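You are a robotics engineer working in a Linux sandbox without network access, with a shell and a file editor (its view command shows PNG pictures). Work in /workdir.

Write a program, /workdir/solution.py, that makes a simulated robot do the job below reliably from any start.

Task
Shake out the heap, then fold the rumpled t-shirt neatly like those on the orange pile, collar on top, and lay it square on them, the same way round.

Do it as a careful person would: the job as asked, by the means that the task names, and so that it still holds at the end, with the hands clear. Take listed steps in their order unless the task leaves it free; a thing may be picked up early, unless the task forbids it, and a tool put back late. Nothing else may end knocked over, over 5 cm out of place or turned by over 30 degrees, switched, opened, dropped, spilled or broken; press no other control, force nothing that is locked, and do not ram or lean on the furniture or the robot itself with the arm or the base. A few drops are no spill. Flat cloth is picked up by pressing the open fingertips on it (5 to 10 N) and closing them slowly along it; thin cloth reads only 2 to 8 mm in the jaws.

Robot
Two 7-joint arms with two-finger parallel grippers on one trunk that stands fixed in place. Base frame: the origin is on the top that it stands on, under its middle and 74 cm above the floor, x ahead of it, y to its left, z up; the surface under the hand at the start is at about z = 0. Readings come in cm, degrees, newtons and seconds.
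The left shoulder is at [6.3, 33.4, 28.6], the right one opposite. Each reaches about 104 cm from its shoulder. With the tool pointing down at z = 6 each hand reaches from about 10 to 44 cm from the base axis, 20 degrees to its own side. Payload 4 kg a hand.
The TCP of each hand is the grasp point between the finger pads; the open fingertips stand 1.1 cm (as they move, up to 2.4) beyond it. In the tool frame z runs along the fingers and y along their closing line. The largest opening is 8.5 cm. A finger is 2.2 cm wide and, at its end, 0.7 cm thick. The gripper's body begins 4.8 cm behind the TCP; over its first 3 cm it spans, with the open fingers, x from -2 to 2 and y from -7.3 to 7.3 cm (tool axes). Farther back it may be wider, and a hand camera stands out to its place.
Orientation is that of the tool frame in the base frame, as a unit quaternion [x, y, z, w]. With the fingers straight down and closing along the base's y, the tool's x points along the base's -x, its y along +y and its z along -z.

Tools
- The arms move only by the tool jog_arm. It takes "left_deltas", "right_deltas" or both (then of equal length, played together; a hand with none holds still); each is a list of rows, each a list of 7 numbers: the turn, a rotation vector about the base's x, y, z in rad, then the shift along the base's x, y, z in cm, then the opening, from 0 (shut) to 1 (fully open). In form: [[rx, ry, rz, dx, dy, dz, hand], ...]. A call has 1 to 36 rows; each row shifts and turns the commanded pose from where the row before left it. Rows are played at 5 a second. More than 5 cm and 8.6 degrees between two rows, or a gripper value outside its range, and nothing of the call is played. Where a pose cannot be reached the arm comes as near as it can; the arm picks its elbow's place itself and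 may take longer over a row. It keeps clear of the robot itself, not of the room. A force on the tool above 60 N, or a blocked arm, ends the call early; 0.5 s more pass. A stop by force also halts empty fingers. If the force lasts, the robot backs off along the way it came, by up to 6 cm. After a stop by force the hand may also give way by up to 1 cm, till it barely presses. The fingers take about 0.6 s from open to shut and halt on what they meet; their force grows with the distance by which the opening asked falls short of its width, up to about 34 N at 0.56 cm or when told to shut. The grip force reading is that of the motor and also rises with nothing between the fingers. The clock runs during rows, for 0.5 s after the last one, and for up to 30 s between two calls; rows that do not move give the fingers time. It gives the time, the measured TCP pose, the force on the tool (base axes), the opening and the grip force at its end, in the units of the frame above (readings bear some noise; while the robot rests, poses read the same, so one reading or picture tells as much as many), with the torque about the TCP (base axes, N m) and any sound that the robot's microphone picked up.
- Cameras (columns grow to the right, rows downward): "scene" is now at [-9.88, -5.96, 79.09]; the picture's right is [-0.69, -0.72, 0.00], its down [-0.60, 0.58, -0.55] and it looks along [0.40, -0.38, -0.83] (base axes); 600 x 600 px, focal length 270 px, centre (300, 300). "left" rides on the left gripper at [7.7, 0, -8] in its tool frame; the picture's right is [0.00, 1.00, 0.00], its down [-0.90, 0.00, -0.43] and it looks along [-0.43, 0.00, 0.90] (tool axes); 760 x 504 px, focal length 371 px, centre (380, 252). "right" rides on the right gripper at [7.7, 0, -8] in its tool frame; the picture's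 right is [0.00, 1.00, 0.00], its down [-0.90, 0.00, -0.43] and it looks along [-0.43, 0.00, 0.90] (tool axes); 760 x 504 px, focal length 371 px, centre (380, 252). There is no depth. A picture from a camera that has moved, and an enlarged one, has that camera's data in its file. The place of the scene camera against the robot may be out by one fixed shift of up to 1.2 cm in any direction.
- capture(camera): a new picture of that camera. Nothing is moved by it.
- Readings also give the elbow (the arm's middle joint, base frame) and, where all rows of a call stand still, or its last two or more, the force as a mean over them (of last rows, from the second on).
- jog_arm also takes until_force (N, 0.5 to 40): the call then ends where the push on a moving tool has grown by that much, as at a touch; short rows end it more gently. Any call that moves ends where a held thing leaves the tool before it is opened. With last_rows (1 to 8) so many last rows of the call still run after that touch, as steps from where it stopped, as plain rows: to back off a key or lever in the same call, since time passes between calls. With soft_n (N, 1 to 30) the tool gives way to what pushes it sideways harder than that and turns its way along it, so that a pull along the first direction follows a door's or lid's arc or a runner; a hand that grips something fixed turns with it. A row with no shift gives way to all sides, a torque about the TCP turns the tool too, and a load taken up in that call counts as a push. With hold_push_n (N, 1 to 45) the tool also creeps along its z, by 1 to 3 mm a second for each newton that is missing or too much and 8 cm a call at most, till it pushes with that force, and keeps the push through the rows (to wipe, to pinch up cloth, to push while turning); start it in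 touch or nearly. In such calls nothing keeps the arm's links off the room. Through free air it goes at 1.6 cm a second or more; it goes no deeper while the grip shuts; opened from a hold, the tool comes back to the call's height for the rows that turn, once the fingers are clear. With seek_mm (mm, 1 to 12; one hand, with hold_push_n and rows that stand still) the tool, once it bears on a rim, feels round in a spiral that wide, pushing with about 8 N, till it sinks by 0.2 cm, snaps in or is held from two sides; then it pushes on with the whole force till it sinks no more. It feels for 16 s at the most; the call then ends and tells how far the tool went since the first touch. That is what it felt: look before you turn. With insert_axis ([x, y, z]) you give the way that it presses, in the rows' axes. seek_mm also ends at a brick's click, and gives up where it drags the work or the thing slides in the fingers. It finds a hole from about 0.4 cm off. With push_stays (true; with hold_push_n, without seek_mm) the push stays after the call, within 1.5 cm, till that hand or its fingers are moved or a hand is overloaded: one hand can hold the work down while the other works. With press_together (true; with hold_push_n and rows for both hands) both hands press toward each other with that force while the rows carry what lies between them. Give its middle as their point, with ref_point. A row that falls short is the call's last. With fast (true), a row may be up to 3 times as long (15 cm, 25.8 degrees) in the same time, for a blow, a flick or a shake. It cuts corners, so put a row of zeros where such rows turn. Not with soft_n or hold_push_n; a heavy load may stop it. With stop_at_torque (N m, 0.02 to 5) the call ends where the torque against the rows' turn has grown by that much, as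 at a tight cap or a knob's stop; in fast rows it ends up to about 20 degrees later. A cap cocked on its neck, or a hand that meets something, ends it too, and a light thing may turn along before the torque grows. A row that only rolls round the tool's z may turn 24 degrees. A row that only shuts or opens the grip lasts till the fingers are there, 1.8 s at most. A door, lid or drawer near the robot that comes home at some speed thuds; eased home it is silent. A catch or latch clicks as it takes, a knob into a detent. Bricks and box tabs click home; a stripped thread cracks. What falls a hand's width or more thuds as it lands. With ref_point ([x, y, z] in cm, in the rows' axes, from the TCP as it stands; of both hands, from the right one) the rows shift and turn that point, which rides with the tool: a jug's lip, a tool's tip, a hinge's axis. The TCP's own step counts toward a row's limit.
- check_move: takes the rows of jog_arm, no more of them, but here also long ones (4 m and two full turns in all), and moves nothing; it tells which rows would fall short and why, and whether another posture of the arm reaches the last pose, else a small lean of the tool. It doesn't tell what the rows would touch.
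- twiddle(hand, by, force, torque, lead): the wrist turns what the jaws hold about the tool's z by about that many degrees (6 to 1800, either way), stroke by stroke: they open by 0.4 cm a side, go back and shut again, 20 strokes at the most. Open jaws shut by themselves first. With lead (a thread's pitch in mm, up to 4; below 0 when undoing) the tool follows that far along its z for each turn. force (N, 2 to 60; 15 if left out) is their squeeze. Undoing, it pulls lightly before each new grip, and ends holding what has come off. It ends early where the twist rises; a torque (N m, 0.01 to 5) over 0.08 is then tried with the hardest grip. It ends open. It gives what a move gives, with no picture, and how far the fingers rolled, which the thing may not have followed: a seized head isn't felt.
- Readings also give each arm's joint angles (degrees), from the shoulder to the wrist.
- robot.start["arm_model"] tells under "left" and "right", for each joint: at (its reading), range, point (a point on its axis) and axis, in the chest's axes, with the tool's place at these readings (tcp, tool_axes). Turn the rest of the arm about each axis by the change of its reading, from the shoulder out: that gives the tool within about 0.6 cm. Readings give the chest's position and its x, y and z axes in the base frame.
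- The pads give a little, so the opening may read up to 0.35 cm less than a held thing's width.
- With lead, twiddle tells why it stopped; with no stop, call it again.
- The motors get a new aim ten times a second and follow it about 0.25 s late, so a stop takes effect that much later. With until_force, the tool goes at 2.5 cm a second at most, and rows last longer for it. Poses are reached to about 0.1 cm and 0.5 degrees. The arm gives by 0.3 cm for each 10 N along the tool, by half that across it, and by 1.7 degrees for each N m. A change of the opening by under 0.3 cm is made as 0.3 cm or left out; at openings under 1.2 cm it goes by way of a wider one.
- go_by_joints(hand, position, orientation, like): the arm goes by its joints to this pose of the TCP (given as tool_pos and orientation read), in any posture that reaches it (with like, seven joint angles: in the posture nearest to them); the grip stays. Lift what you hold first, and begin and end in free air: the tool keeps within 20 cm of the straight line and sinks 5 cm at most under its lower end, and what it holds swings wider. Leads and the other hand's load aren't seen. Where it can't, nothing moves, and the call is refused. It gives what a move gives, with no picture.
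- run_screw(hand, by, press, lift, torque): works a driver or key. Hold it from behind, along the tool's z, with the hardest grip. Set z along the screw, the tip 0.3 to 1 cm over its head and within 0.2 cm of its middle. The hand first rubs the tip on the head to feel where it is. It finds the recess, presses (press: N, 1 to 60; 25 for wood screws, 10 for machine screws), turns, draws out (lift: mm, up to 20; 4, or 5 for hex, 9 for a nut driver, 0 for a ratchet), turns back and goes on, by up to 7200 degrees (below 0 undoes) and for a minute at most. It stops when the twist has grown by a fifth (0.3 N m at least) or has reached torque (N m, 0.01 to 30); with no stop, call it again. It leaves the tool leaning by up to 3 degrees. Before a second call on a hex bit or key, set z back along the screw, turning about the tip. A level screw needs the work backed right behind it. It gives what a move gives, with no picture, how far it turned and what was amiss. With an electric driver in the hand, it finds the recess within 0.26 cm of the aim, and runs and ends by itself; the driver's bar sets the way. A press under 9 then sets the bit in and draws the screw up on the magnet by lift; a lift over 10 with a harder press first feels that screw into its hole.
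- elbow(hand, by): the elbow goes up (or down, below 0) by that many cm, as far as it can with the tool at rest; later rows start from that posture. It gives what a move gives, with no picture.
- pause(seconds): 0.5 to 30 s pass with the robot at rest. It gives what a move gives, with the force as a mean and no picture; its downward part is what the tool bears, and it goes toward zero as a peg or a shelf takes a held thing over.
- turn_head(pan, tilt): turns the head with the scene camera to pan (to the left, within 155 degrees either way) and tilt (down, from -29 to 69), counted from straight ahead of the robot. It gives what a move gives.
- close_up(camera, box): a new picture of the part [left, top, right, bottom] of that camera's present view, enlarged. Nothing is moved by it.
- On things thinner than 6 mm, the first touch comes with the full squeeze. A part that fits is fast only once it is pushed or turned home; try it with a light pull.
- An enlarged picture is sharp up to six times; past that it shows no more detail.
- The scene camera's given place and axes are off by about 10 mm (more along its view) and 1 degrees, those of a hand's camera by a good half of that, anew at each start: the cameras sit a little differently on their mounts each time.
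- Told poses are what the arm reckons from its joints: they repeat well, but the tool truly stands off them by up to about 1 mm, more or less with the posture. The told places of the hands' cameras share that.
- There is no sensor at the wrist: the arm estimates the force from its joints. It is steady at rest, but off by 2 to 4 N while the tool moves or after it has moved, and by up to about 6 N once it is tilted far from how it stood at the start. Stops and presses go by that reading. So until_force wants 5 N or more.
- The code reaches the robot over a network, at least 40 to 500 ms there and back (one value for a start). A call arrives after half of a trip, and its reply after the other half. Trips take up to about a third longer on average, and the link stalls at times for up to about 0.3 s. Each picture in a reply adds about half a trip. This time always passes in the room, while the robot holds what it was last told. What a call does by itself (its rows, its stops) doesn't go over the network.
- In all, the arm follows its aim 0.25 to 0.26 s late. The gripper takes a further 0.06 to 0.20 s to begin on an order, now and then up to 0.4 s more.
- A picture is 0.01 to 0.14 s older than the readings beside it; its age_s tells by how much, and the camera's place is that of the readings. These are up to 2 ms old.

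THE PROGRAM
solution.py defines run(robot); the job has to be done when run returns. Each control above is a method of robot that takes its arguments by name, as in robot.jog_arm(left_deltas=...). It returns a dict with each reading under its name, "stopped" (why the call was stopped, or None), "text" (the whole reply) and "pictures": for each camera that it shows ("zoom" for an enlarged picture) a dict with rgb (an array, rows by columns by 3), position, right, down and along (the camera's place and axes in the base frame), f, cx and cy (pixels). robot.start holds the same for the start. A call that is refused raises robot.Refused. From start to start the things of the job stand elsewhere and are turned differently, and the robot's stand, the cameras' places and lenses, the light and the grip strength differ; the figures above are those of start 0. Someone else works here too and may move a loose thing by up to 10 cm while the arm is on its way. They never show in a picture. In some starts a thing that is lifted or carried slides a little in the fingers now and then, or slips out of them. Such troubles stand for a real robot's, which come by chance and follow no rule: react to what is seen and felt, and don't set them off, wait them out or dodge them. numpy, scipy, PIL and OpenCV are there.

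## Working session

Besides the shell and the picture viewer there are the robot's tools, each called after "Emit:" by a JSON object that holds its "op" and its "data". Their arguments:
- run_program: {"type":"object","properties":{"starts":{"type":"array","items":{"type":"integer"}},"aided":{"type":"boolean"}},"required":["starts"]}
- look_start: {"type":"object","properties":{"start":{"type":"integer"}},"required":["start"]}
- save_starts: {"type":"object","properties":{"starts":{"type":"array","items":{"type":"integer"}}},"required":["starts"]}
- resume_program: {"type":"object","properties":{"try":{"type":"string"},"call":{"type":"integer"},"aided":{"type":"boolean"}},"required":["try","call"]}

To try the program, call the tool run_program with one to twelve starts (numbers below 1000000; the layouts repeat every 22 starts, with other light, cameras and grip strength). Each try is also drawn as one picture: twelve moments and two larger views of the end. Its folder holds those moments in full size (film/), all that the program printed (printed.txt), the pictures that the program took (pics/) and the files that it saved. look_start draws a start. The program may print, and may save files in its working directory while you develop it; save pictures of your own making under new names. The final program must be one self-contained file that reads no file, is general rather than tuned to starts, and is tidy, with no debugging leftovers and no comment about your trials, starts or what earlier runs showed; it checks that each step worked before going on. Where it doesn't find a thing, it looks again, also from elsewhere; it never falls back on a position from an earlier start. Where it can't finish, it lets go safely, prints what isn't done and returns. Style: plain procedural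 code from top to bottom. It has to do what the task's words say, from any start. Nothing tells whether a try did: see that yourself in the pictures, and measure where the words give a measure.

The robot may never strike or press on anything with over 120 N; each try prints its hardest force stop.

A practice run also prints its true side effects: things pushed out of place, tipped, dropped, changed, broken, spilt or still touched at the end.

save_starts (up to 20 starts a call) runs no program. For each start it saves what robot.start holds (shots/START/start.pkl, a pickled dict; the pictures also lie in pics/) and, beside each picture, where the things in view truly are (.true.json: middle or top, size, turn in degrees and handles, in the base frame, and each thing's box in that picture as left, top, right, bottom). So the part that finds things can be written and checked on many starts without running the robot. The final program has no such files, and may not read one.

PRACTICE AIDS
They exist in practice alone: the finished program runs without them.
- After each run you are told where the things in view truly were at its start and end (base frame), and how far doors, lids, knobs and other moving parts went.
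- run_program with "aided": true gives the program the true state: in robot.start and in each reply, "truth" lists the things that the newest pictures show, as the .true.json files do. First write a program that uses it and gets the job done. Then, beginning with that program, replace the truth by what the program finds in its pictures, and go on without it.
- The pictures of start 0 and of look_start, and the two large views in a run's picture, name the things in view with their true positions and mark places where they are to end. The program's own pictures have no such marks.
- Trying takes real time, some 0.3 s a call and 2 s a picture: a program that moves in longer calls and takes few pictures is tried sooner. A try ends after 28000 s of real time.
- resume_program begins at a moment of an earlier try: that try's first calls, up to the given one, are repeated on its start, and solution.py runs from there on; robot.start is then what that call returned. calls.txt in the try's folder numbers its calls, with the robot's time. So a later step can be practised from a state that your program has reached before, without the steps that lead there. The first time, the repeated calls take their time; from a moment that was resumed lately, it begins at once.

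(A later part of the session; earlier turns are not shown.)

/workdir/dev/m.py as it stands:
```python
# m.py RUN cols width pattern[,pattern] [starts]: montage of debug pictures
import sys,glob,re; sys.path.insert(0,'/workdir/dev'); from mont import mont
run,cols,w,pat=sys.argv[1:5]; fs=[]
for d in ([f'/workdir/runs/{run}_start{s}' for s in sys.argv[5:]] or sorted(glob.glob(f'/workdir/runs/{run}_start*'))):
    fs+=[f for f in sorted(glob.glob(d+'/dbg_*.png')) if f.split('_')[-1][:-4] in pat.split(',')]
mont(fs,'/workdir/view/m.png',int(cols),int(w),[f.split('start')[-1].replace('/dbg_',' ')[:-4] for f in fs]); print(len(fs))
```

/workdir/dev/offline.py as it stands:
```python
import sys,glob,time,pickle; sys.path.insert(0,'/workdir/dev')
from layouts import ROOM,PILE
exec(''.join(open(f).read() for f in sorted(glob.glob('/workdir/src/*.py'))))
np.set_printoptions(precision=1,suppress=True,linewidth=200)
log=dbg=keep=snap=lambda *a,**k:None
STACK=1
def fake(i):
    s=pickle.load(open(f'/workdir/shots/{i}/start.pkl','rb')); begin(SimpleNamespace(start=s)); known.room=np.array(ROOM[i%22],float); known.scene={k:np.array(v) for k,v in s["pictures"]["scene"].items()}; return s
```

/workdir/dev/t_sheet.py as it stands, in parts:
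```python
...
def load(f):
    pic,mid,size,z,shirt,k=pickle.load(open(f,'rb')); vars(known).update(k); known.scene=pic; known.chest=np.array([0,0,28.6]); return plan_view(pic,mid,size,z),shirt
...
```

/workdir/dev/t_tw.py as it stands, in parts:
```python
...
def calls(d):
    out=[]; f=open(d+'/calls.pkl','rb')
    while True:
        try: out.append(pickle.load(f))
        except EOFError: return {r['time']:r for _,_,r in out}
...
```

View /workdir/view/m.png

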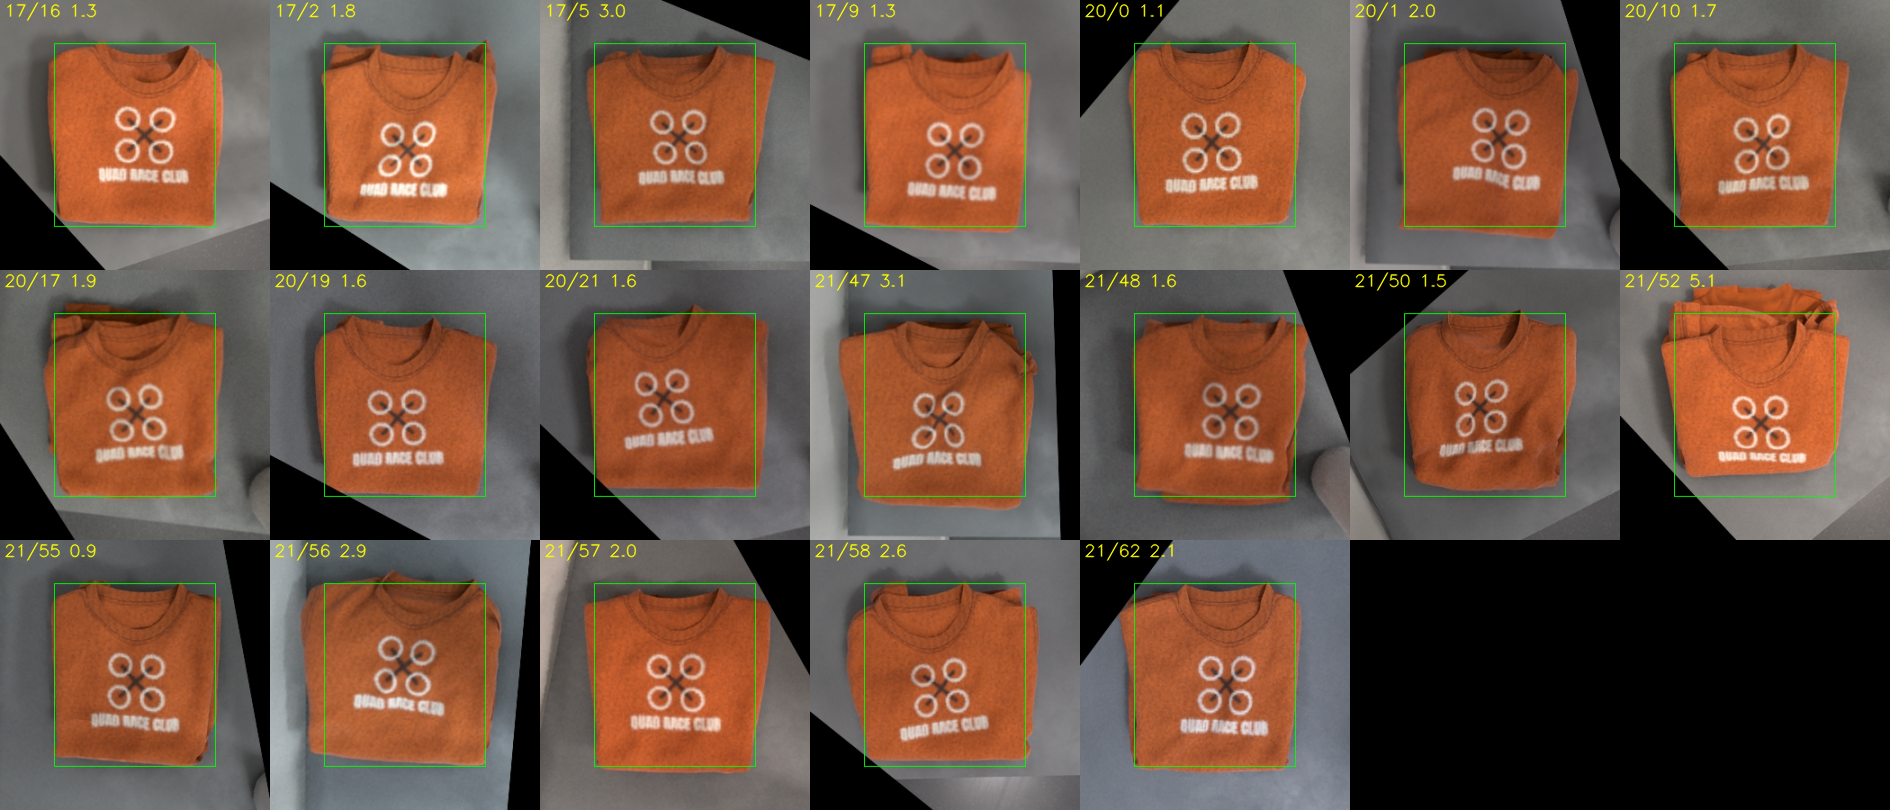

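```bash
cd /workdir; grep -n -e '^pile' -e '^! pile' -e 'FAILED' -e '^! done' -e '^! fold' -e '^first fold' -e '^trail' -e '^spread' -e '^take side' runs/021_start52/log.txt | cut -c1-120; echo; grep -B9 -A1 'FAILED a hand was held' runs/021_start52/log.txt | grep -v own | cut -c1-330; echo;  grep -B7 -A1 'FAILED a hand was held' runs/021_start57/log.txt | grep -v own | cut -c1-330; python3 dev/m.py 021 8 230 shirt,z,strip,packet,hang,zhang,tip,down,pile 52
```

```text
16:! pile at [ 55.1 -24.6 201.8] [24.7 22.2] 92 0.6
19:pile 54 [-0.7  2.5] 27.0
24:trail frame [ 47.8 -60.9 120. ]
39:! pile 98 [-1.9  2.3] -2.0
65:trail frame [ 14.6  17.2 320. ]
88:spread 24.836839458301277 [ 22.   -4.6 110. ] [-1 -1  1] 25.574209048143587 22 right left
89:spread 26.929797035067978 [ 16.8 -12.7 110. ] [ 1 -1  1] 22.842120868487868 0 left left
124:pile 98 [0. 0.] 1.0
128:take side [1, 40] 51.23415182693416
164:first fold -1 left 191 [ 14.9 -25.1 324. ] span 37.03842990341582 side -1 True
186:pile 98 [-0.   0.2] 1.0
190:! fold 8
203:! pile 88 [ 3.  -0.2] -13.0
207:! fold 12
222:! pile 99 [ 3.  -1.6] -1.0
251:! done 88 [-0.2 -0.5] 1.0 beyond 5.1
253:FAILED the shirt does not lie neatly and square on the pile ['fold_and_stack', 'fold_and_stack', 'retried', 'check_s
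261:trail frame [ 48.9  -4.5 140. ]
277:pile 67 [9.7 1. ] -6.0
301:trail frame [ 50.4  -6.  160. ]
325:spread 41.36519923939765 [ 20.   -4.6 110. ] [-1 -1  1] 18.66714921201448 22 right right
359:FAILED a hand was held up with the shirt in it ['hang_by_side', 'shake_out', 'spread', 'follow']
364:! pile 97 [10.2  3.5] -6.0
384:take side [5, 16] 27.063622046454213
411:first fold 1 left 205 [ 14.   24.1 204. ] span 34.10321460002719 side 1 True
427:pile 98 [-0.  -0.2] -1.0
431:FAILED the first fold is not neat ['fold_and_stack', 'fold_and_stack', 'retried', 'fold_second_side']
434:pile 98 [0. 0.] 0.0
439:take side [0, 143] 17.37288611555224
466:first fold -1 left 304 [ 49.2  -3.4 104. ] span 34.261030508856365 side -1 False

  stretch 57.1 3.8
[146 jog_arm2 t=452.5 wall=13/5071] L[34.  26.5 41.5] y-143 l0,0 w0.28 F[ 1.9 -1.1 -3.8] R[ 69.4 -14.4  41.6] y50 l17,10 w0.36 F[-1.7  0.4 -0.6]  
[147 jog_arm8 t=457.1 wall=41/5112] L[33.9 26.5 41.5] y-143 l-0,0 w0.25 F[ 1.8 -0.6 -0.9] R[ 69.5 -14.4  41.6] y50 l17,10 w0.36 F[-2.   2.5 -0.4]  
[148 close_up {'camera': 'scene', 'box': [109, 33, 414, 339]}]
[149 jog_arm18 t=462.6 wall=61/5178] L[11.9 20.1  5. ] y-143 l-21,21 w0.25 F[ 2.2 -1.1 -2.6] R[ 30.9 -30.1   6.3] y50 l-7,7 w0.36 F[-2.   2.8  0.9] stopped in row 18 (right hand): the force on the tool passed its limit at 62 N (the readings are from after the stop); the commanded pose is now the measured one 
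FAILED a hand was held up with the shirt in it ['hang_by_side', 'shake_out', 'spread', 'follow']
[150 jog_arm5 t=464.6 wall=25/5202] L[14.  18.1 12.3] y-143 l-21,22 w3.56 F[ 0.8 -0.2 -2.6] R[ 31.5 -30.7  13.6] y50 l-6,7 w3.56 F[-0.5 -0.4 -0.6]  

[70 jog_arm11 t=188.5 wall=42/2094] L[32.9 35.9 57.4] y-41 l20,0 w0.24 F[ 0.5 -1.1 -0.5] R[59.8 12.2 51.5] y139 l39,16 w0.32 F[ 0.1 -0.7  0. ]  
[71 jog_arm4 t=190.4 wall=13/2108] L[32.9 35.9 57.4] y-41 l20,0 w0.24 F[-0.1 -2.3 -0.4] R[59.9 12.1 51.5] y139 l39,16 w0.32 F[ 0.2 -1.2 -0.1]  
[72 close_up {'camera': 'scene', 'box': [108, 45, 382, 318]}]
[73 jog_arm23 t=196.4 wall=68/2178] L[ 5.  -8.6 10.4] y-41 l-39,-16 w0.24 F[0.2 0.8 0.3] R[ 35.2 -25.    6.8] y139 l7,-7 w0.32 F[-29.7  34.2 -20.7] stopped in row 23 (right hand): the force on the tool passed its limit at 92 N (the readings are from after the stop); the commanded pose is now the measured one 
FAILED a hand was held up with the shirt in it ['fold_and_stack', 'fold_and_stack', 'fold_first_side', 'follow']
[74 jog_arm5 t=198.2 wall=19/2197] L[ 8.5 -7.2 17.4] y-41 l-39,-16 w3.57 F[-0.8 -0.2  0.5] R[ 33.6 -23.1  13.5] y143 l14,-13 w3.53 F[-0.3 -0.9  0.2]  
23
```

View /workdir/view/m.png

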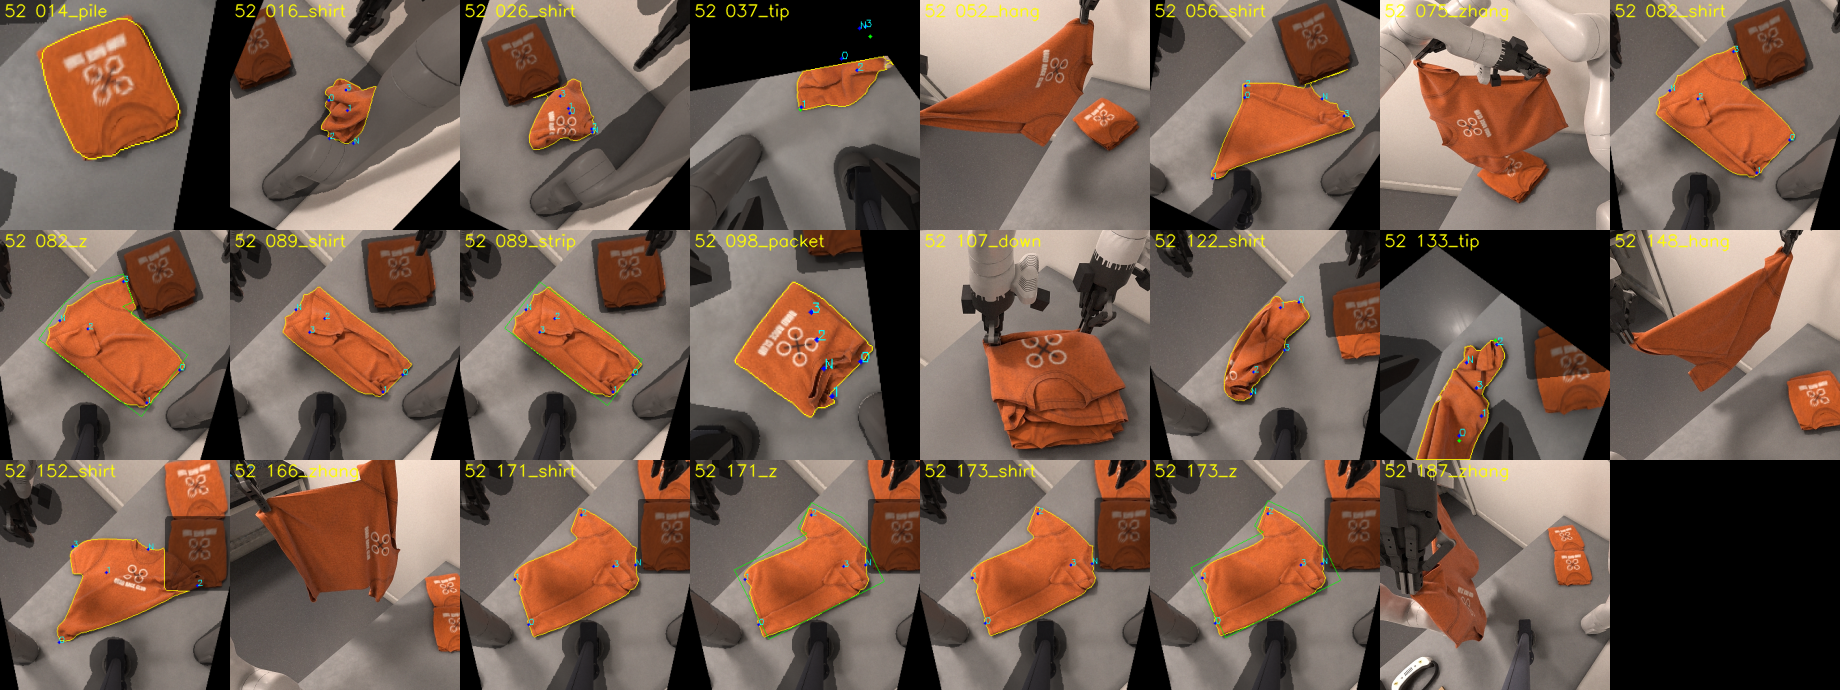

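```bash
cd /workdir; grep -h '^! pile at' runs/0{17,19,20,21}_start*/log.txt | awk '{printf "%s ", substr($NF,1,4)}'; echo; head -19 runs/021_start52/log.txt | cut -c1-170 | grep -v own; cat dev/t_swing.py | head -30; python3 - <<'EOF'
import pickle,numpy as np
np.set_printoptions(precision=1,suppress=True,linewidth=200)
f=open('/workdir/runs/021_start57/calls.pkl','rb')
while True:
    try: n,k,r=pickle.load(f)
    except EOFError: break
    if 183<r['time']<199: print(n,r['time'],r['right_joint angles'],r['right_elbow'],r['right_tool_pos'],r['right_moment'])
EOF
grep -B3 -A12 '^first fold' runs/021_start57/log.txt | grep -v own | head -18 | cut -c1-220
```

```text
4.20 3.60 4.40 4.20 3.40 3.20 3.80 4.00 4.00 4.40 3.80 4.00 4.40 4.20 3.80 3.60 4.00 4.20 4.20 3.40 4.00 4.00 4.40 4.00 4.00 4.40 3.80 3.80 0.6 4.00 4.60 4.20 3.60 4.20 4.00 4.00 
[1 jog_arm12 t=3.8 wall=4/5] L[ 21.5 -24.4  34.4] y-92 l-10,-17 w8.51 F[ 1.8  1.4 -1.2] R[ 42.  -56.7  35.7] y-107 l-10,0 w8.51 F[-0.8  0.6 -0.2]  
[2 capture {'camera': 'left'}]
[3 capture {'camera': 'right'}]
[4 turn_head0 t=6.7 wall=2/11] L[ 21.5 -24.4  34.4] y-92 l-10,-17 w8.51 F[ 1.1  1.4 -1.2] R[ 42.  -56.7  35.7] y-107 l-10,0 w8.51 F[-0.6  0.6 -0.5]  
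[5 capture {'camera': 'scene'}]
[6 jog_arm11 t=10.9 wall=4/18] L[ 16.8 -17.4  33.5] y-21 l-17,-10 w8.51 F[-0.4 -0.7  0.1] R[ 37.6 -39.   33.6] y-20 l-17,-10 w8.51 F[-1.1 -1.  -0.7]  
[7 capture {'camera': 'left'}]
[8 capture {'camera': 'right'}]
[9 turn_head0 t=14.0 wall=2/22] L[ 16.8 -17.4  33.5] y-21 l-17,-10 w8.51 F[-0.8 -0.9  0.4] R[ 37.6 -39.   33.6] y-20 l-17,-10 w8.51 F[-1.3 -0.5 -0.8]  
[10 capture {'camera': 'scene'}]
[11 jog_arm7 t=23.1 wall=7/55] R[ 42.6 -53.4  35.1] y-74 l-17,-10 w8.51 F[-1.1  1.9 -0.7]  
[12 capture {'camera': 'right'}]
[13 jog_arm6 t=30.2 wall=6/79] R[ 50.1 -26.3  37.3] y-100 l0,0 w8.51 F[-1.8 -0.2  1.4]  
[14 capture {'camera': 'right'}]
! pile at [ 55.1 -24.6 201.8] [24.7 22.2] 92 0.6
[15 jog_arm10 t=38.1 wall=7/94] L[34.1 22.7 22.1] y-20 l0,0 w3.56 F[ 0.3  0.4 -1.2] R[ 43.5 -46.7  21.9] y-100 l0,0 w3.53 F[-2.   0.6  0.7]  
[16 close_up {'camera': 'scene', 'box': [259, 110, 535, 385]}]
pile 54 [-0.7  2.5] 27.0
exec(open('/workdir/dev/offline.py').read())
import re
for d in sorted(sum([glob.glob(f'/workdir/runs/{r}_start*') for r in sys.argv[1:]],[])):
    I=int(d.split('start')[-1]); s=fake(I%22)
    v=pickle.load(open(sorted(glob.glob(d+'/view_*'))[-1],'rb'))[-1]; known.room=v['room']; known.shoulder=v['shoulder']
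    f=open(d+'/calls.pkl','rb'); prev=None; N=0; tight=0
    while True:
        try: n,k,r=pickle.load(f)
        except EOFError: break
        if n=='jog_arm' and prev is not None:
            known.reading=prev
            for h in HANDS: known.pose[h]=measured_pose(h,angle(prev[h+'_tool_pos']-known.shoulder[h])+joints_now(h)[6]*known.model[h]['axis'][6][2])
            rows={}
            for h in HANDS:
                if h+'_deltas' in k:
                    P=[known.pose[h]]; R=tool_turn(P[0])
                    for row in k[h+'_deltas']:
                        R=Rotation.from_rotvec(row[:3])*R; p=poses_of(P[-1][:3]+row[3:6],R,row[6]*8.5)[0]; p[3]=P[-1][3]+wrap(p[3]-P[-1][3]); P.append(p)
                    rows[h]=np.array(P)
            for h in rows:
                room,j=foreseen_room(h,joints_now(h),rows); N+=1
                e=length(chain(h,j[-1])[0][0,3]-r[h+'_elbow']); tight+=room.min()<0
                if room.min()<0.3:
                    b=arm_shape(h,rows[h],j[:,0])[0]
                    print(d[14:],r['time'],h,len(rows[h])-1,'off',round(e),'room',room.min().round(1),room.argmin(),'walls',room_clearance(b).min().round(1),'jr',joint_room(h,j[:,0]).min(0).round()[[0,3,5,6]],'j6',abs(j[:,0,5]).min().round(),'j2',abs(j[:,0,1]).min().round(),'end wall',np.minimum(*wall_distances(r[h+'_elbow'])).round(),'reach' in r['text'],j[room.argmin(),0].round(),rows[h][room.argmin(),:6].round())
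        prev=r

jog_arm 184.9 [30.3, -1.7, -16.8, 76.2, 19.4, 100.4, 26.5] [5.01, -34.21, 70.62] [34.27, -16.94, 49.9] [-0.02, 0.04, -0.07]
jog_arm 188.5 [40.2, 30.8, -16.2, 42.3, 28.6, 70.8, 87.6] [22.7, -19.61, 64.79] [59.84, 12.15, 51.48] [-0.12, 0.13, -0.04]
jog_arm 190.4 [40.1, 30.7, -16.2, 42.3, 28.6, 70.8, 87.5] [22.7, -19.71, 64.8] [59.87, 12.11, 51.49] [-0.1, 0.15, 0.06]
jog_arm 196.4 [44.0, 26.2, 12.3, 139.5, 53.6, 17.0, 58.0] [19.8, -20.41, 66.29] [35.24, -25.04, 6.79] [-2.84, -2.67, -0.27]
jog_arm 198.2 [28.9, 13.0, -7.5, 133.9, 31.1, 33.9, 78.5] [14.49, -28.99, 69.59] [33.64, -23.07, 13.52] [0.0, 0.06, -0.16]
  option 113 78 [ 34.6 -16.1  20. ] False -1 True
  option 118 196 [ 13.2  15.9 250. ] False 1 False
  option 121 206 [49.5  2.1 70. ] False -1 False
first fold -1 right 144 [ 45.8 -15.4  50. ] span 36.496223750994616 side -1 True
[69 jog_arm3 t=184.9 wall=65/2052] L[46.2 15.9 57.2] y-111 l20,-0 w0.28 F[-1.1  0.1 -0.4] R[ 34.3 -16.9  49.9] y69 l17,-10 w0.32 F[-1.  -0.9 -0.8]  
[70 jog_arm11 t=188.5 wall=42/2094] L[32.9 35.9 57.4] y-41 l20,0 w0.24 F[ 0.5 -1.1 -0.5] R[59.8 12.2 51.5] y139 l39,16 w0.32 F[ 0.1 -0.7  0. ]  
[71 jog_arm4 t=190.4 wall=13/2108] L[32.9 35.9 57.4] y-41 l20,0 w0.24 F[-0.1 -2.3 -0.4] R[59.9 12.1 51.5] y139 l39,16 w0.32 F[ 0.2 -1.2 -0.1]  
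[72 close_up {'camera': 'scene', 'box': [108, 45, 382, 318]}]
[73 jog_arm23 t=196.4 wall=68/2178] L[ 5.  -8.6 10.4] y-41 l-39,-16 w0.24 F[0.2 0.8 0.3] R[ 35.2 -25.    6.8] y139 l7,-7 w0.32 F[-29.7  34.2 -20.7] stopped in row 23 (right hand): the force on the tool passed its limit a
FAILED a hand was held up with the shirt in it ['fold_and_stack', 'fold_and_stack', 'fold_first_side', 'follow']
[74 jog_arm5 t=198.2 wall=19/2197] L[ 8.5 -7.2 17.4] y-41 l-39,-16 w3.57 F[-0.8 -0.2  0.5] R[ 33.6 -23.1  13.5] y143 l14,-13 w3.53 F[-0.3 -0.9  0.2]  
--
  option 70 79 [53.   3.6 50. ] False 1 True
  option 134 339 [57.  -0.4 50. ] False 1 True
  option 149 206 [52.8 -7.3 40. ] False 1 True
first fold 1 right 89 [61.1  5.5 60. ] span 37.03842990341582 side 1 True
[89 jog_arm3 t=234.0 wall=58/2576] L[44.5 16.8 57.3] y-107 l17,-10 w0.28 F[-0.9  0.   0.1] R[ 32.  -17.2  49.9] y84 l17,-10 w0.32 F[ 0.8 -0.5 -1. ]  
[90 jog_arm14 t=238.0 wall=63/2639] L[ 9.7  0.6 57. ] y-27 l-30,-30 w0.28 F[ 0.2 -0.5  0. ] R[ 39.6 -18.4  52. ] y157 l17,-10 w0.28 F[-0.2 -1.5 -0.4]  grep: runs/019_start*/log.txt: No such file or directory
```

```bash
cd /workdir; wc -l src/*.py; cat src/10_basics.py src/20_camera.py src/30_arms.py
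```

```text
    77 src/10_basics.py
   115 src/20_camera.py
   291 src/30_arms.py
   272 src/40_moves.py
   131 src/50_looking.py
   260 src/60_table.py
   135 src/70_grips.py
   225 src/75_shirt.py
   218 src/80_opening.py
   363 src/85_folding.py
   100 src/99_run.py
  2187 total
import time
from functools import cache as remembered
from itertools import islice, product
from types import SimpleNamespace

import cv2
import numpy as np
from scipy.ndimage import distance_transform_edt, map_coordinates
from scipy.optimize import least_squares
from scipy.spatial.transform import Rotation
from scipy.stats import theilslopes

HANDS = ("left", "right")
OTHER = {"left": "right", "right": "left"}
SIGNS = {"left": 1, "right": -1}
UP = np.array([0.0, 0.0, 1.0])

# What the program knows so far: the robot, its last reading, the room, the pile and the cameras' mounts.
known = SimpleNamespace()


class Failed(Exception):
    """A step did not work."""


class Missed(Failed):
    """The fingers did not get hold of the cloth, which lies about as before."""


class Untidy(Failed):
    """The shirt does not lie as the next step needs it."""


class OutOfTime(Exception):
    """It is too late to begin the folding anew."""


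def unit(degrees):
    a = np.radians(degrees)
    return np.stack([np.cos(a), np.sin(a)], -1)


def angle(v):
    v = np.asarray(v)
    return np.degrees(np.arctan2(v[..., 1], v[..., 0]))


def wrap(degrees):
    return (degrees + 180) % 360 - 180


def length(v):
    return np.linalg.norm(v, axis=-1)


def normed(v):
    return v / np.maximum(length(v), 1e-9)[..., None]


def at(xy, z):
    """Points of the table's plan, raised to the height z."""
    xy = np.asarray(xy, float)[..., :2]
    return np.concatenate([xy, np.broadcast_to(z, xy.shape[:-1])[..., None]], -1)


def placed(points, frames):
    """Points given in a frame's own axes, in the base frame; a frame is [x, y, heading of its x axis]."""
    points, frames = np.asarray(points, float), np.asarray(frames, float)[..., None, :]
    xy = frames[..., :2] + points[..., :1] * unit(frames[..., 2]) + points[..., 1:2] * unit(frames[..., 2] + 90)
    return xy if points.shape[-1] == 2 else at(xy, points[..., 2])


def within(xy, frame):
    """Points of the base frame in the axes of the frame."""
    return (np.asarray(xy)[..., :2] - frame[:2]) @ unit(frame[2] + np.array([0, 90])).T


# ---------------------------------------------------------------- cameras and the room

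TABLE_WIDTH = 70.0


def corrected(pic, mount):
    """The picture with its camera shifted (cm) and turned (degrees) along the camera's own axes."""
    told = np.array([pic["right"], pic["down"], pic["along"]], float)
    right, down, along = Rotation.from_rotvec(np.radians(mount[3:])).as_matrix() @ told
    return dict(pic, position=pic["position"] + mount[:3] @ told, right=right, down=down, along=along)


def project(pic, points):
    d = np.asarray(points, float) - pic["position"]
    depth = np.maximum(d @ pic["along"], 1e-3)
    return np.stack([pic["cx"] - 0.5 + pic["f"] * (d @ pic["right"]) / depth,
                     pic["cy"] - 0.5 + pic["f"] * (d @ pic["down"]) / depth], -1)


def ray(pic, pixels):
    pixels = np.asarray(pixels, float) + 0.5
    return (pic["along"] + (pixels[..., :1] - pic["cx"]) / pic["f"] * pic["right"]
            + (pixels[..., 1:] - pic["cy"]) / pic["f"] * pic["down"])


def sample(image, pixels, outside=0):
    pixels = np.clip(pixels, -1e4, 1e4).astype(np.float32)
    return cv2.remap(image, pixels[..., 0], pixels[..., 1], cv2.INTER_LINEAR, borderValue=outside)


def redness(rgb):
    """About 0 on grey things and 0.4 or more on orange cloth, whatever the light."""
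    rgb = cv2.GaussianBlur(rgb.astype(np.float32), (0, 0), 0.8)
    return (rgb[..., 0] - rgb[..., 2]) / (rgb[..., 0] + rgb[..., 2] + 12)


def grey_brightness(pic):
    """Log brightness of the picture; NaN on and near cloth and the robot."""
    light = cv2.GaussianBlur(pic["rgb"].astype(np.float32).mean(2), (0, 0), 0.8)
    hidden = (redness(pic["rgb"]) > 0.25) | pic["robot"]
    hidden = cv2.dilate(hidden.astype(np.uint8), np.ones((7, 7))) > 0
    return np.where(hidden, np.nan, np.log(light + 5)).astype(np.float32)


def find_corner(pics):
    """The heading of the back wall and the distances of the back and end walls, roughly."""
    grid = np.stack(np.meshgrid(*[np.arange(-110, 110, 0.5)] * 2), -1)
    votes = []
    for pic in pics:
        plan = sample(grey_brightness(pic), project(pic, at(grid, 0)), np.nan)
        dy, dx = np.gradient(cv2.GaussianBlur(plan, (0, 0), 1.0), 0.5)
        edge = np.hypot(dx, dy) > 0.03
        votes.append(np.c_[grid[edge], angle(np.c_[dx[edge], dy[edge]]), np.minimum(np.hypot(dx, dy)[edge], 0.15)])
    votes = np.vstack(votes)
    distances = np.arange(15, 110, 0.5)

    def strongest_line(votes, heading):
        v = votes[abs(wrap(votes[:, 2] - heading)) < 6]
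        weight = np.histogram(v[:, :2] @ unit(heading), distances, weights=v[:, 3])[0]
        weight = np.convolve(weight, [1, 2, 3, 3, 3, 2, 1], "same")
        return weight.max(), distances[weight.argmax()]

    corners = []
    for heading in range(360):
        weight, back = strongest_line(votes, heading)
        on_table = abs(back - votes[:, :2] @ unit(heading) - TABLE_WIDTH / 2) < TABLE_WIDTH / 2 - 4
        end_weight, end = strongest_line(votes[on_table], heading + 90)
        corners.append((weight * end_weight, heading, back, end))
    return np.array(max(corners)[1:])


def wall_foot(room, wall, along, beyond=0.0):
    """Points where the table meets the back (0) or end (1) wall, so far from their corner."""
    normal, side = unit(room[0] + 90 * wall), unit(room[0] + 90 - 90 * wall)
    xy = (room[1 + wall] + np.asarray(beyond))[..., None] * normal + (room[2 - wall] - along)[..., None] * side
    return at(xy, 0)


def edge_pixels(pic, light, room, wall, reach):
    """Pixels within reach (cm) of a wall's foot at which the dark table gives way to the light wall."""
    along = np.arange(2.0, (130, 62)[wall], 1.0)
    beyond = np.arange(-reach - 1, reach + 1, 0.05)
    pixels = project(pic, wall_foot(room, wall, along[:, None], beyond[None]))
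    rise = np.gradient(cv2.GaussianBlur(sample(light, pixels, np.nan), (0, 0), 2.5, sigmaY=0.01), 0.05, axis=1)
    rise = np.nan_to_num(rise, nan=-1)[:, 16:-16]
    best = rise.argmax(1)
    rows = np.flatnonzero((rise.max(1) > 0.2) & (best > 0) & (best < rise.shape[1] - 1))
    return pixels[rows, best[rows] + 16]


def calibrate(shots, room):
    """Fit the walls and the three cameras' mounts so that all pictures agree on the walls' feet."""
    cameras = ("scene",) + HANDS
    spread = np.array([[0.9] * 3 + [0.7] * 3, [0.4] * 3 + [0.4] * 3, [0.4] * 3 + [0.4] * 3])
    lights = [grey_brightness(pic) for _, pic in shots]
    x = np.r_[room, np.zeros(18)]

    def views(x):
        return [corrected(pic, x[3:].reshape(3, 6)[cameras.index(name)]) for name, pic in shots]

    def misfit(x, edges):
        pics, out = views(x), [x[3:] / spread.ravel()]
        for shot, wall, pixels in edges:
            ends = wall_foot(x, wall, np.array([0.0, 50.0])) - pics[shot]["position"]
            off = normed(ray(pics[shot], pixels)) @ normed(np.cross(*ends)) / 0.004
            out.append(off / np.sqrt(1 + (off / 2) ** 2))
        return np.concatenate(out)

    for reach in (5, 2.5, 1.2):
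        edges = [(i, wall, edge_pixels(pic, lights[i], x, wall, reach))
                 for i, pic in enumerate(views(x)) for wall in (0, 1)]
        x = least_squares(misfit, x, args=([e for e in edges if len(e[2]) > 6],), max_nfev=25).x
    return x[:3], dict(zip(cameras, x[3:].reshape(3, 6)))


# ---------------------------------------------------------------- the arms' geometry
# A pose is [x, y, z, yaw, lean x, lean y, opening]: yaw is the heading of the hand's camera side, the lean is
# how far (degrees) and which way the fingers point off straight down, and the opening is in cm.

UPPER_ARM, FOREARM, HAND = 42.1, 31.4, 31.0
FULL_OPENING, PINCH_OPENING = 8.5, 3.5
JOINT_MARGIN = 2.0  # degrees kept from each joint's limits
# Balls (x, y, z, radius) in the tool's frame that cover the hand; the first four open with the fingers.
HAND_BALLS = np.array([[0, 0.3, 1.0, 1.2], [0, -0.3, 1.0, 1.2], [0, 1.5, -2.5, 1.7], [0, -1.5, -2.5, 1.7],
                       [0, 5.2, -7, 2.0], [0, -5.2, -7, 2.0], [0, 0, -9, 4.0], [8.3, 0, -9.2, 3.0],
                       [5, 2.7, -15.5, 2.6], [5, -2.7, -15.5, 2.6], [0, 0, -15, 4.5], [0, 0, -23, 5.2],
                       [0, 0, -HAND, 7.0]])
RADII = np.r_[HAND_BALLS[:, 3], 6.0, 6.0, 7.5, 6.5, 6.5, 6.5]
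ELBOW_DRIFT = np.r_[np.zeros(len(HAND_BALLS)), 1.0, 2.0, 3.0, 1.0]  # more room for an elbow that is not known
LEANS = np.vstack([[0, 0]] + [tilt * unit(np.arange(0, 360, 360 / n)) for tilt, n in
                              ((10, 8), (20, 12), (30, 16), (42, 16), (55, 16), (70, 20), (85, 20))])


def changed(pose, shift=(0, 0, 0), opening=None):
    """The pose, shifted and with another opening."""
    pose = np.array(pose, float)
    pose[..., :3] += shift
    if opening is not None:
        pose[..., 6] = opening
    return pose


def tool_turn(poses):
    poses = np.atleast_2d(poses)
    zero = np.zeros(len(poses))
    return (Rotation.from_rotvec(np.radians(np.c_[poses[:, 5], -poses[:, 4], zero]))
            * Rotation.from_rotvec(np.radians(np.c_[zero, zero, poses[:, 3]])) * Rotation.from_quat([1, 0, 0, 0]))


def poses_of(places, turns, opening):
    """Poses for the TCP's places and the tool's turns."""
    fingers = turns.apply(UP).reshape(-1, 3)
    lean = normed(fingers[:, :2]) * np.degrees(np.arccos(np.clip(-fingers[:, 2:], -1, 1)))
    upright = Rotation.from_rotvec(np.radians(np.c_[-lean[:, 1], lean[:, 0], 0 * lean[:, 0]])) * turns
    return np.c_[np.reshape(places, (-1, 3)), angle(upright.apply([1, 0, 0])), lean, np.full(len(lean), opening)]


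def chain(hand, joints):
    """For rows of joint angles: a point on each joint's axis, the axes, and the tool's place and turn."""
    model, joints = known.model[hand], np.atleast_2d(joints)
    turn, shift, points, axes = np.eye(3)[None], known.chest[None], [], []
    for point, axis, change in zip(model["point"], model["axis"], np.radians(joints - model["at"]).T):
        step = Rotation.from_rotvec(change[:, None] * normed(axis)).as_matrix()
        place = turn @ point + shift
        turn = turn @ step
        shift = place - turn @ point
        points.append(turn @ point + shift)
        axes.append(turn @ axis)
    return np.stack(points, 1), np.stack(axes, 1), turn @ model["tcp"] + shift, turn @ model["tool_axes"].T


def joint_room(hand, joints):
    low, high = known.model[hand]["range"].T
    return np.minimum(joints - low, high - joints)


def stepped(hand, joints, pose, free=1.0):
    """The joint angles after the smallest move of the free joints toward the pose, which is how the arm moves."""
    points, axes, tcp, turn = chain(hand, joints)
    slopes = np.concatenate([np.cross(axes, tcp[:, None] - points), 30 * axes], 2).transpose(0, 2, 1)
    error = np.c_[pose[:3] - tcp, 30 * (tool_turn(pose) * Rotation.from_matrix(turn).inv()).as_rotvec()]
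    cutoff = np.full(len(joints), 0.001)
    for _ in range(3):
        step = np.degrees(np.linalg.pinv(slopes * free, cutoff) @ error[..., None])[..., 0]
        after = joints + step / np.maximum(abs(step).max(1, keepdims=True) / 25, 1)
        if joint_room(hand, after).min() > -1e-6:
            break
        free = free * (joint_room(hand, after) > 0)[:, None]
        cutoff[joint_room(hand, after).min(1) < -1e-6] = 0.015
    return np.clip(after, *known.model[hand]["range"].T)


def postures(hand, pose):
    """Joint angles that reach the pose with the elbow straight up, and swung a little to either side."""
    heading = angle(arm_shape(hand, pose)[0][0, len(HAND_BALLS) - 1] - known.shoulder[hand])
    ways = np.sign(known.model[hand]["axis"][:, 2])
    joints = np.array([[heading * ways[0], 25, twist, 85, 0, 75, (pose[3] - heading) * ways[6]]
                       for twist in (0, -20, 20, -40, 40)])
    for _ in range(14):
        joints = stepped(hand, joints, pose, np.arange(7) != 2)
    return joints[length(chain(hand, joints)[2] - pose[:3]) < 0.5]


def arm_shape(hand, poses, joints=None):
    """The balls that cover the arm at each pose, and the room (about cm) that its joints have left.

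    Without joint angles, the elbow is taken to point straight up.
    """
    poses = np.atleast_2d(poses)
    axes, shoulder = tool_turn(poses).as_matrix(), known.shoulder[hand]
    local = np.tile(HAND_BALLS[:, :3], (len(poses), 1, 1))
    local[:, :4, 1] += np.sign(HAND_BALLS[:4, 1]) * poses[:, 6:] / 2
    balls = poses[:, None, :3] + local @ axes.transpose(0, 2, 1)
    wrist = balls[:, -1]
    if joints is None:
        span, out = length(wrist - shoulder), normed(wrist - shoulder)
        cos = np.clip((UPPER_ARM ** 2 + span ** 2 - FOREARM ** 2) / (2 * UPPER_ARM * span), -1, 1)[:, None]
        elbow = shoulder + UPPER_ARM * (cos * out + np.sqrt(1 - cos ** 2) * normed(UP - out[:, 2:] * out))
        forearm, heading = normed(wrist - elbow), angle(out)
        bend = np.degrees(np.arccos(np.clip((forearm * axes[:, :, 2]).sum(1), -1, 1)))
        hinge, level = np.cross(forearm, axes[:, :, 2]), at(unit(heading + 90), 0)
        hinge = hinge * np.sign((hinge * level).sum(1, keepdims=True) + 0.1) + 0.2 * level
        roll = angle(np.c_[-(hinge * axes[:, :, 1]).sum(1), (hinge * axes[:, :, 0]).sum(1)])
        roll = poses[:, 3] - heading + wrap(roll - poses[:, 3] + heading)
        forward = ((elbow - shoulder)[:, :2] * unit(heading)).sum(1)
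        room = np.minimum.reduce([72.5 - span, span - 25, (114 - bend) / 3, 0.7 + bend / 9, (166 - abs(roll)) / 5,
                                  length(wrist[:, :2] - shoulder[:2]) - 12, (135 - abs(heading)) / 5,
                                  (forward + 22) / 6])
    else:
        points, _, tcp, turn = chain(hand, joints)
        short = length(tcp - poses[:, :3]) + 10 * length((turn - axes).reshape(-1, 9))
        elbow, room = points[:, 3], np.atleast_2d(joint_room(hand, joints)).min(1) / 4 + 1.7
        room = room - 2 * np.maximum(short - 0.5, 0) * (room < 2.5)
    links = [wrist + (elbow - wrist) * k for k in (1 / 3, 2 / 3, 1)]
    links += [elbow + (shoulder - elbow) * k for k in (1 / 3, 2 / 3, 1)]
    return np.concatenate([balls, np.stack(links, 1)], 1), room


def present_shape(hand):
    return arm_shape(hand, known.pose[hand], np.array(known.reading[hand + "_joint angles"]))[0]


def wall_distances(xy):
    """How far points are from the back wall and from the end wall."""
    xy = np.asarray(xy)[..., :2]
    return known.room[1] - xy @ unit(known.room[0]), known.room[2] - xy @ unit(known.room[0] + 90)


def gaps(balls, radii, others, other_radii):
    d = balls[..., :, None, :] - others[..., None, :, :]
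    return (np.sqrt(np.einsum("...i,...i", d, d)) - radii[:, None] - other_radii).min((-1, -2))


def pile_distance(xy):
    beyond = abs(within(xy, known.pile)) - known.pile_size / 2
    return length(np.maximum(beyond, 0)) + np.minimum(beyond.max(-1), 0)


def room_clearance(balls, drift=0.0):
    """The least room (cm) between an arm's balls and the walls, the table and the pile."""
    moving, radii, n = balls[:, :-2], RADII[:-2], len(HAND_BALLS)
    rooms = [np.minimum(*wall_distances(moving)) - radii - drift, (moving[..., 2] - radii)[:, 4:] - 1]
    if known.pile is not None:
        rooms.append(np.maximum(pile_distance(moving[:, 2:n]), moving[:, 2:n, 2] - known.pile_top) - radii[2:n] + 1.5)
    return np.hstack(rooms).min(1)


def clearance(hand, poses, other_balls=None, joints=None):
    """The least room (about cm) that each pose leaves: to joint limits, the room, the trunk and both arms."""
    balls, play_left = arm_shape(hand, poses, joints)
    moving, radii, n = balls[:, :-2], RADII[:-2], len(HAND_BALLS)
    trunk = np.hypot(np.maximum(abs(moving[..., 0] + 2) - 4, 0), moving[..., 1]) - 5 - radii
    upright = np.maximum(1 - length(balls[:, -4:-3, :2] - known.shoulder[hand][:2]) / 12, 0)  # then the elbow drifts most
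    rooms = [play_left, room_clearance(balls, ELBOW_DRIFT * (1 + 1.3 * upright) * (joints is None)), trunk.min(1),
             gaps(balls[:, :n], RADII[:n], balls[:, -2:], RADII[-2:])]
    for shoulder in known.shoulder.values():
        above = np.maximum(moving[:, :n, 2] - shoulder[2], 0)
        rooms.append((np.hypot(length(moving[:, :n, :2] - shoulder[:2]), above) - 5 - radii[:n]).min(1))
    if other_balls is not None:
        rooms.append(gaps(balls[:, 4:-1], RADII[4:-1], other_balls[..., 4:, :], RADII[4:]) - 1)
    return np.minimum.reduce(rooms)


def between(poses, count):
    """The path through the poses with so many steps to each leg."""
    poses = np.asarray(poses, float)
    part = np.arange(1, count + 1)[:, None] / count
    steps = poses[..., :-1, None, :] + part * np.diff(poses, axis=-2)[..., None, :]
    return steps.reshape(*poses.shape[:-2], -1, poses.shape[-1])


def other_shape(hand, paths):
    """The balls of the other arm: along its path if it has one, else where it is."""
    return arm_shape(OTHER[hand], paths[OTHER[hand]])[0] if OTHER[hand] in paths else present_shape(OTHER[hand])


def path_clearance(paths):
    """The least room along the hands' paths (of equal length); a hand without one stays where it is."""
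    dense = {h: between(paths[h], 4) for h in paths}
    return min(clearance(h, dense[h], other_shape(h, dense)).min() for h in paths)


def strain(room):
    return np.maximum(3.5 - room, 0) ** 2 + 40 * np.maximum(1 - room, 0)


def opened(poses, outward):
    """The poses with the fingers open, the inner one where the shut fingertips were."""
    poses = np.atleast_2d(poses)
    _, across, along = tool_turn(poses).as_matrix().transpose(2, 0, 1)
    sweep = across * np.sign(across[:, :2] @ unit(outward))[:, None] * PINCH_OPENING / 2
    return changed(poses, sweep + along * (finger_length(0) - finger_length(PINCH_OPENING)), PINCH_OPENING)


def best_leans(hand, points, yaws, outward, others):
    """For the best of the yaws: (cost, poses) with the shut fingertips at the points, leaning only as needed.

    With an outward heading the path starts with a pinch, which needs both fingertips level.
    """
    best = (np.inf, None)
    for yaw, extra in sorted(yaws, key=lambda option: option[1]):
        if extra > best[0]:
            break
        first = known.pose[hand][None, 4:6] if outward is None else np.arange(-40, 41, 10)[:, None] * unit(yaw[0])
        total, before, came, stages = np.zeros(len(first)), first, [], []
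        for i, point in enumerate(points):
            leans = np.vstack([first, LEANS[length(LEANS) < 45 + 1.5 * point[2]]]) if i else first
            poses = np.c_[np.tile([*point, yaw[i]], (len(leans), 1)), leans, np.zeros(len(leans))]
            poses[:, :3] = hand_point(poses)
            room = clearance(hand, poses if i or outward is None else opened(poses, outward),
                             None if others is None else others[i % len(others)])
            change = length(leans[:, None] - before[None])
            ways = total + 0.12 * change + 0.002 * change ** 2
            came.append(ways.argmin(1))
            total, before = ways.min(1) + strain(room) + (0.02 if i else 0.08) * length(leans), leans
            stages.append(poses)
            if total.min() + extra > best[0]:
                break
        else:
            picks = [int(total.argmin())]
            for step in came[:0:-1]:
                picks.insert(0, step[picks[0]])
            best = total.min() + extra, np.array([stage[k] for stage, k in zip(stages, picks)])
    return best


def finger_length(opening):
    """How far the fingertips stand beyond the TCP."""
    return np.minimum(np.sqrt(5.71 ** 2 - (np.asarray(opening) / 2 - 0.49) ** 2) - 3.2, 2.45)


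def hand_point(tip_poses):
    """Where the TCP is when the fingertips are at the pose's point; leaning tips stand on their lower edge."""
    tip_poses = np.atleast_2d(tip_poses)
    axes = tool_turn(tip_poses).as_matrix()
    return (tip_poses[:, :3] - finger_length(tip_poses[:, 6:]) * axes[:, :, 2]
            + 0.9 * abs(axes[:, 2, :1]) * UP)


def yaw_choices(hand, point, closing, slack):
    """(yaw, cost) for each way to have the fingers close within slack degrees of a heading; with None, any way."""
    heading = angle(point[:2] - known.shoulder[hand][:2])
    yaws = []
    for off in np.arange(-90, 90, 30) if slack is None else np.arange(-slack, slack + 1, 15):
        for side in (90, -90):
            yaw = heading + wrap(closing + off + side - heading)
            if abs(yaw - heading) < 165:
                yaws.append((yaw, 0.005 * off ** 2 * (slack is not None) + 0.015 * abs(yaw - heading)))
    return yaws


def brushing_cost(left, right):
    """The cost of cloth, hanging between these points of the two hands, coming near the trunk or a shoulder."""
    left, right = left[..., None, :2], right[..., None, :2]
    posts = np.array([known.chest, *known.shoulder.values()])[:, :2] - left
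    part = np.clip((posts * (right - left)).sum(-1) / (length(right - left) ** 2 + 1), 0, 1)
    return np.maximum(12 - length(posts - part[..., None] * (right - left)), 0).max((-1, -2)) ** 2


def plan_strokes(points, outward=None, slack=15, turn=0.0):
    """(cost, poses) for one or both hands' fingertips to run through their points together.

    The hands turn by about turn (in all, or up to each point). With outward, the heading from the cloth to its
    edge, the first points are pinches; without, the hands go on from where they are.
    """
    paths, costs = {}, {}
    for hand in (list(points) * 2)[:2 * len(points) - 1]:
        other, part = OTHER[hand], np.linspace(0, 1, len(points[hand]))
        turns = turn * part if np.isscalar(turn) else np.asarray(turn)
        in_the_way = other in paths or (other not in points and not known.pose[other][6])
        if outward is None:
            yaws = [(known.pose[hand][3] + turns + off * part, 0.06 * abs(off))
                    for off in range(-slack, slack + 1, 30 if slack > 15 else 15)]
        else:
            yaws = [(yaw + turns, cost) for yaw, cost in yaw_choices(hand, points[hand][0], outward, slack)]
        costs[hand], paths[hand] = best_leans(hand, np.asarray(points[hand], float), yaws, outward,
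                                              other_shape(hand, paths) if in_the_way else None)
    held = [between(path, 3) for path in paths.values()]
    brushing = brushing_cost(held[0], held[-1])
    if len(paths) == 1 and not in_the_way:
        room = clearance(hand, between(paths[hand], 4)).min()
    else:
        room = path_clearance(paths)
    return sum(costs.values()) + strain(room + 1) + brushing, paths
```

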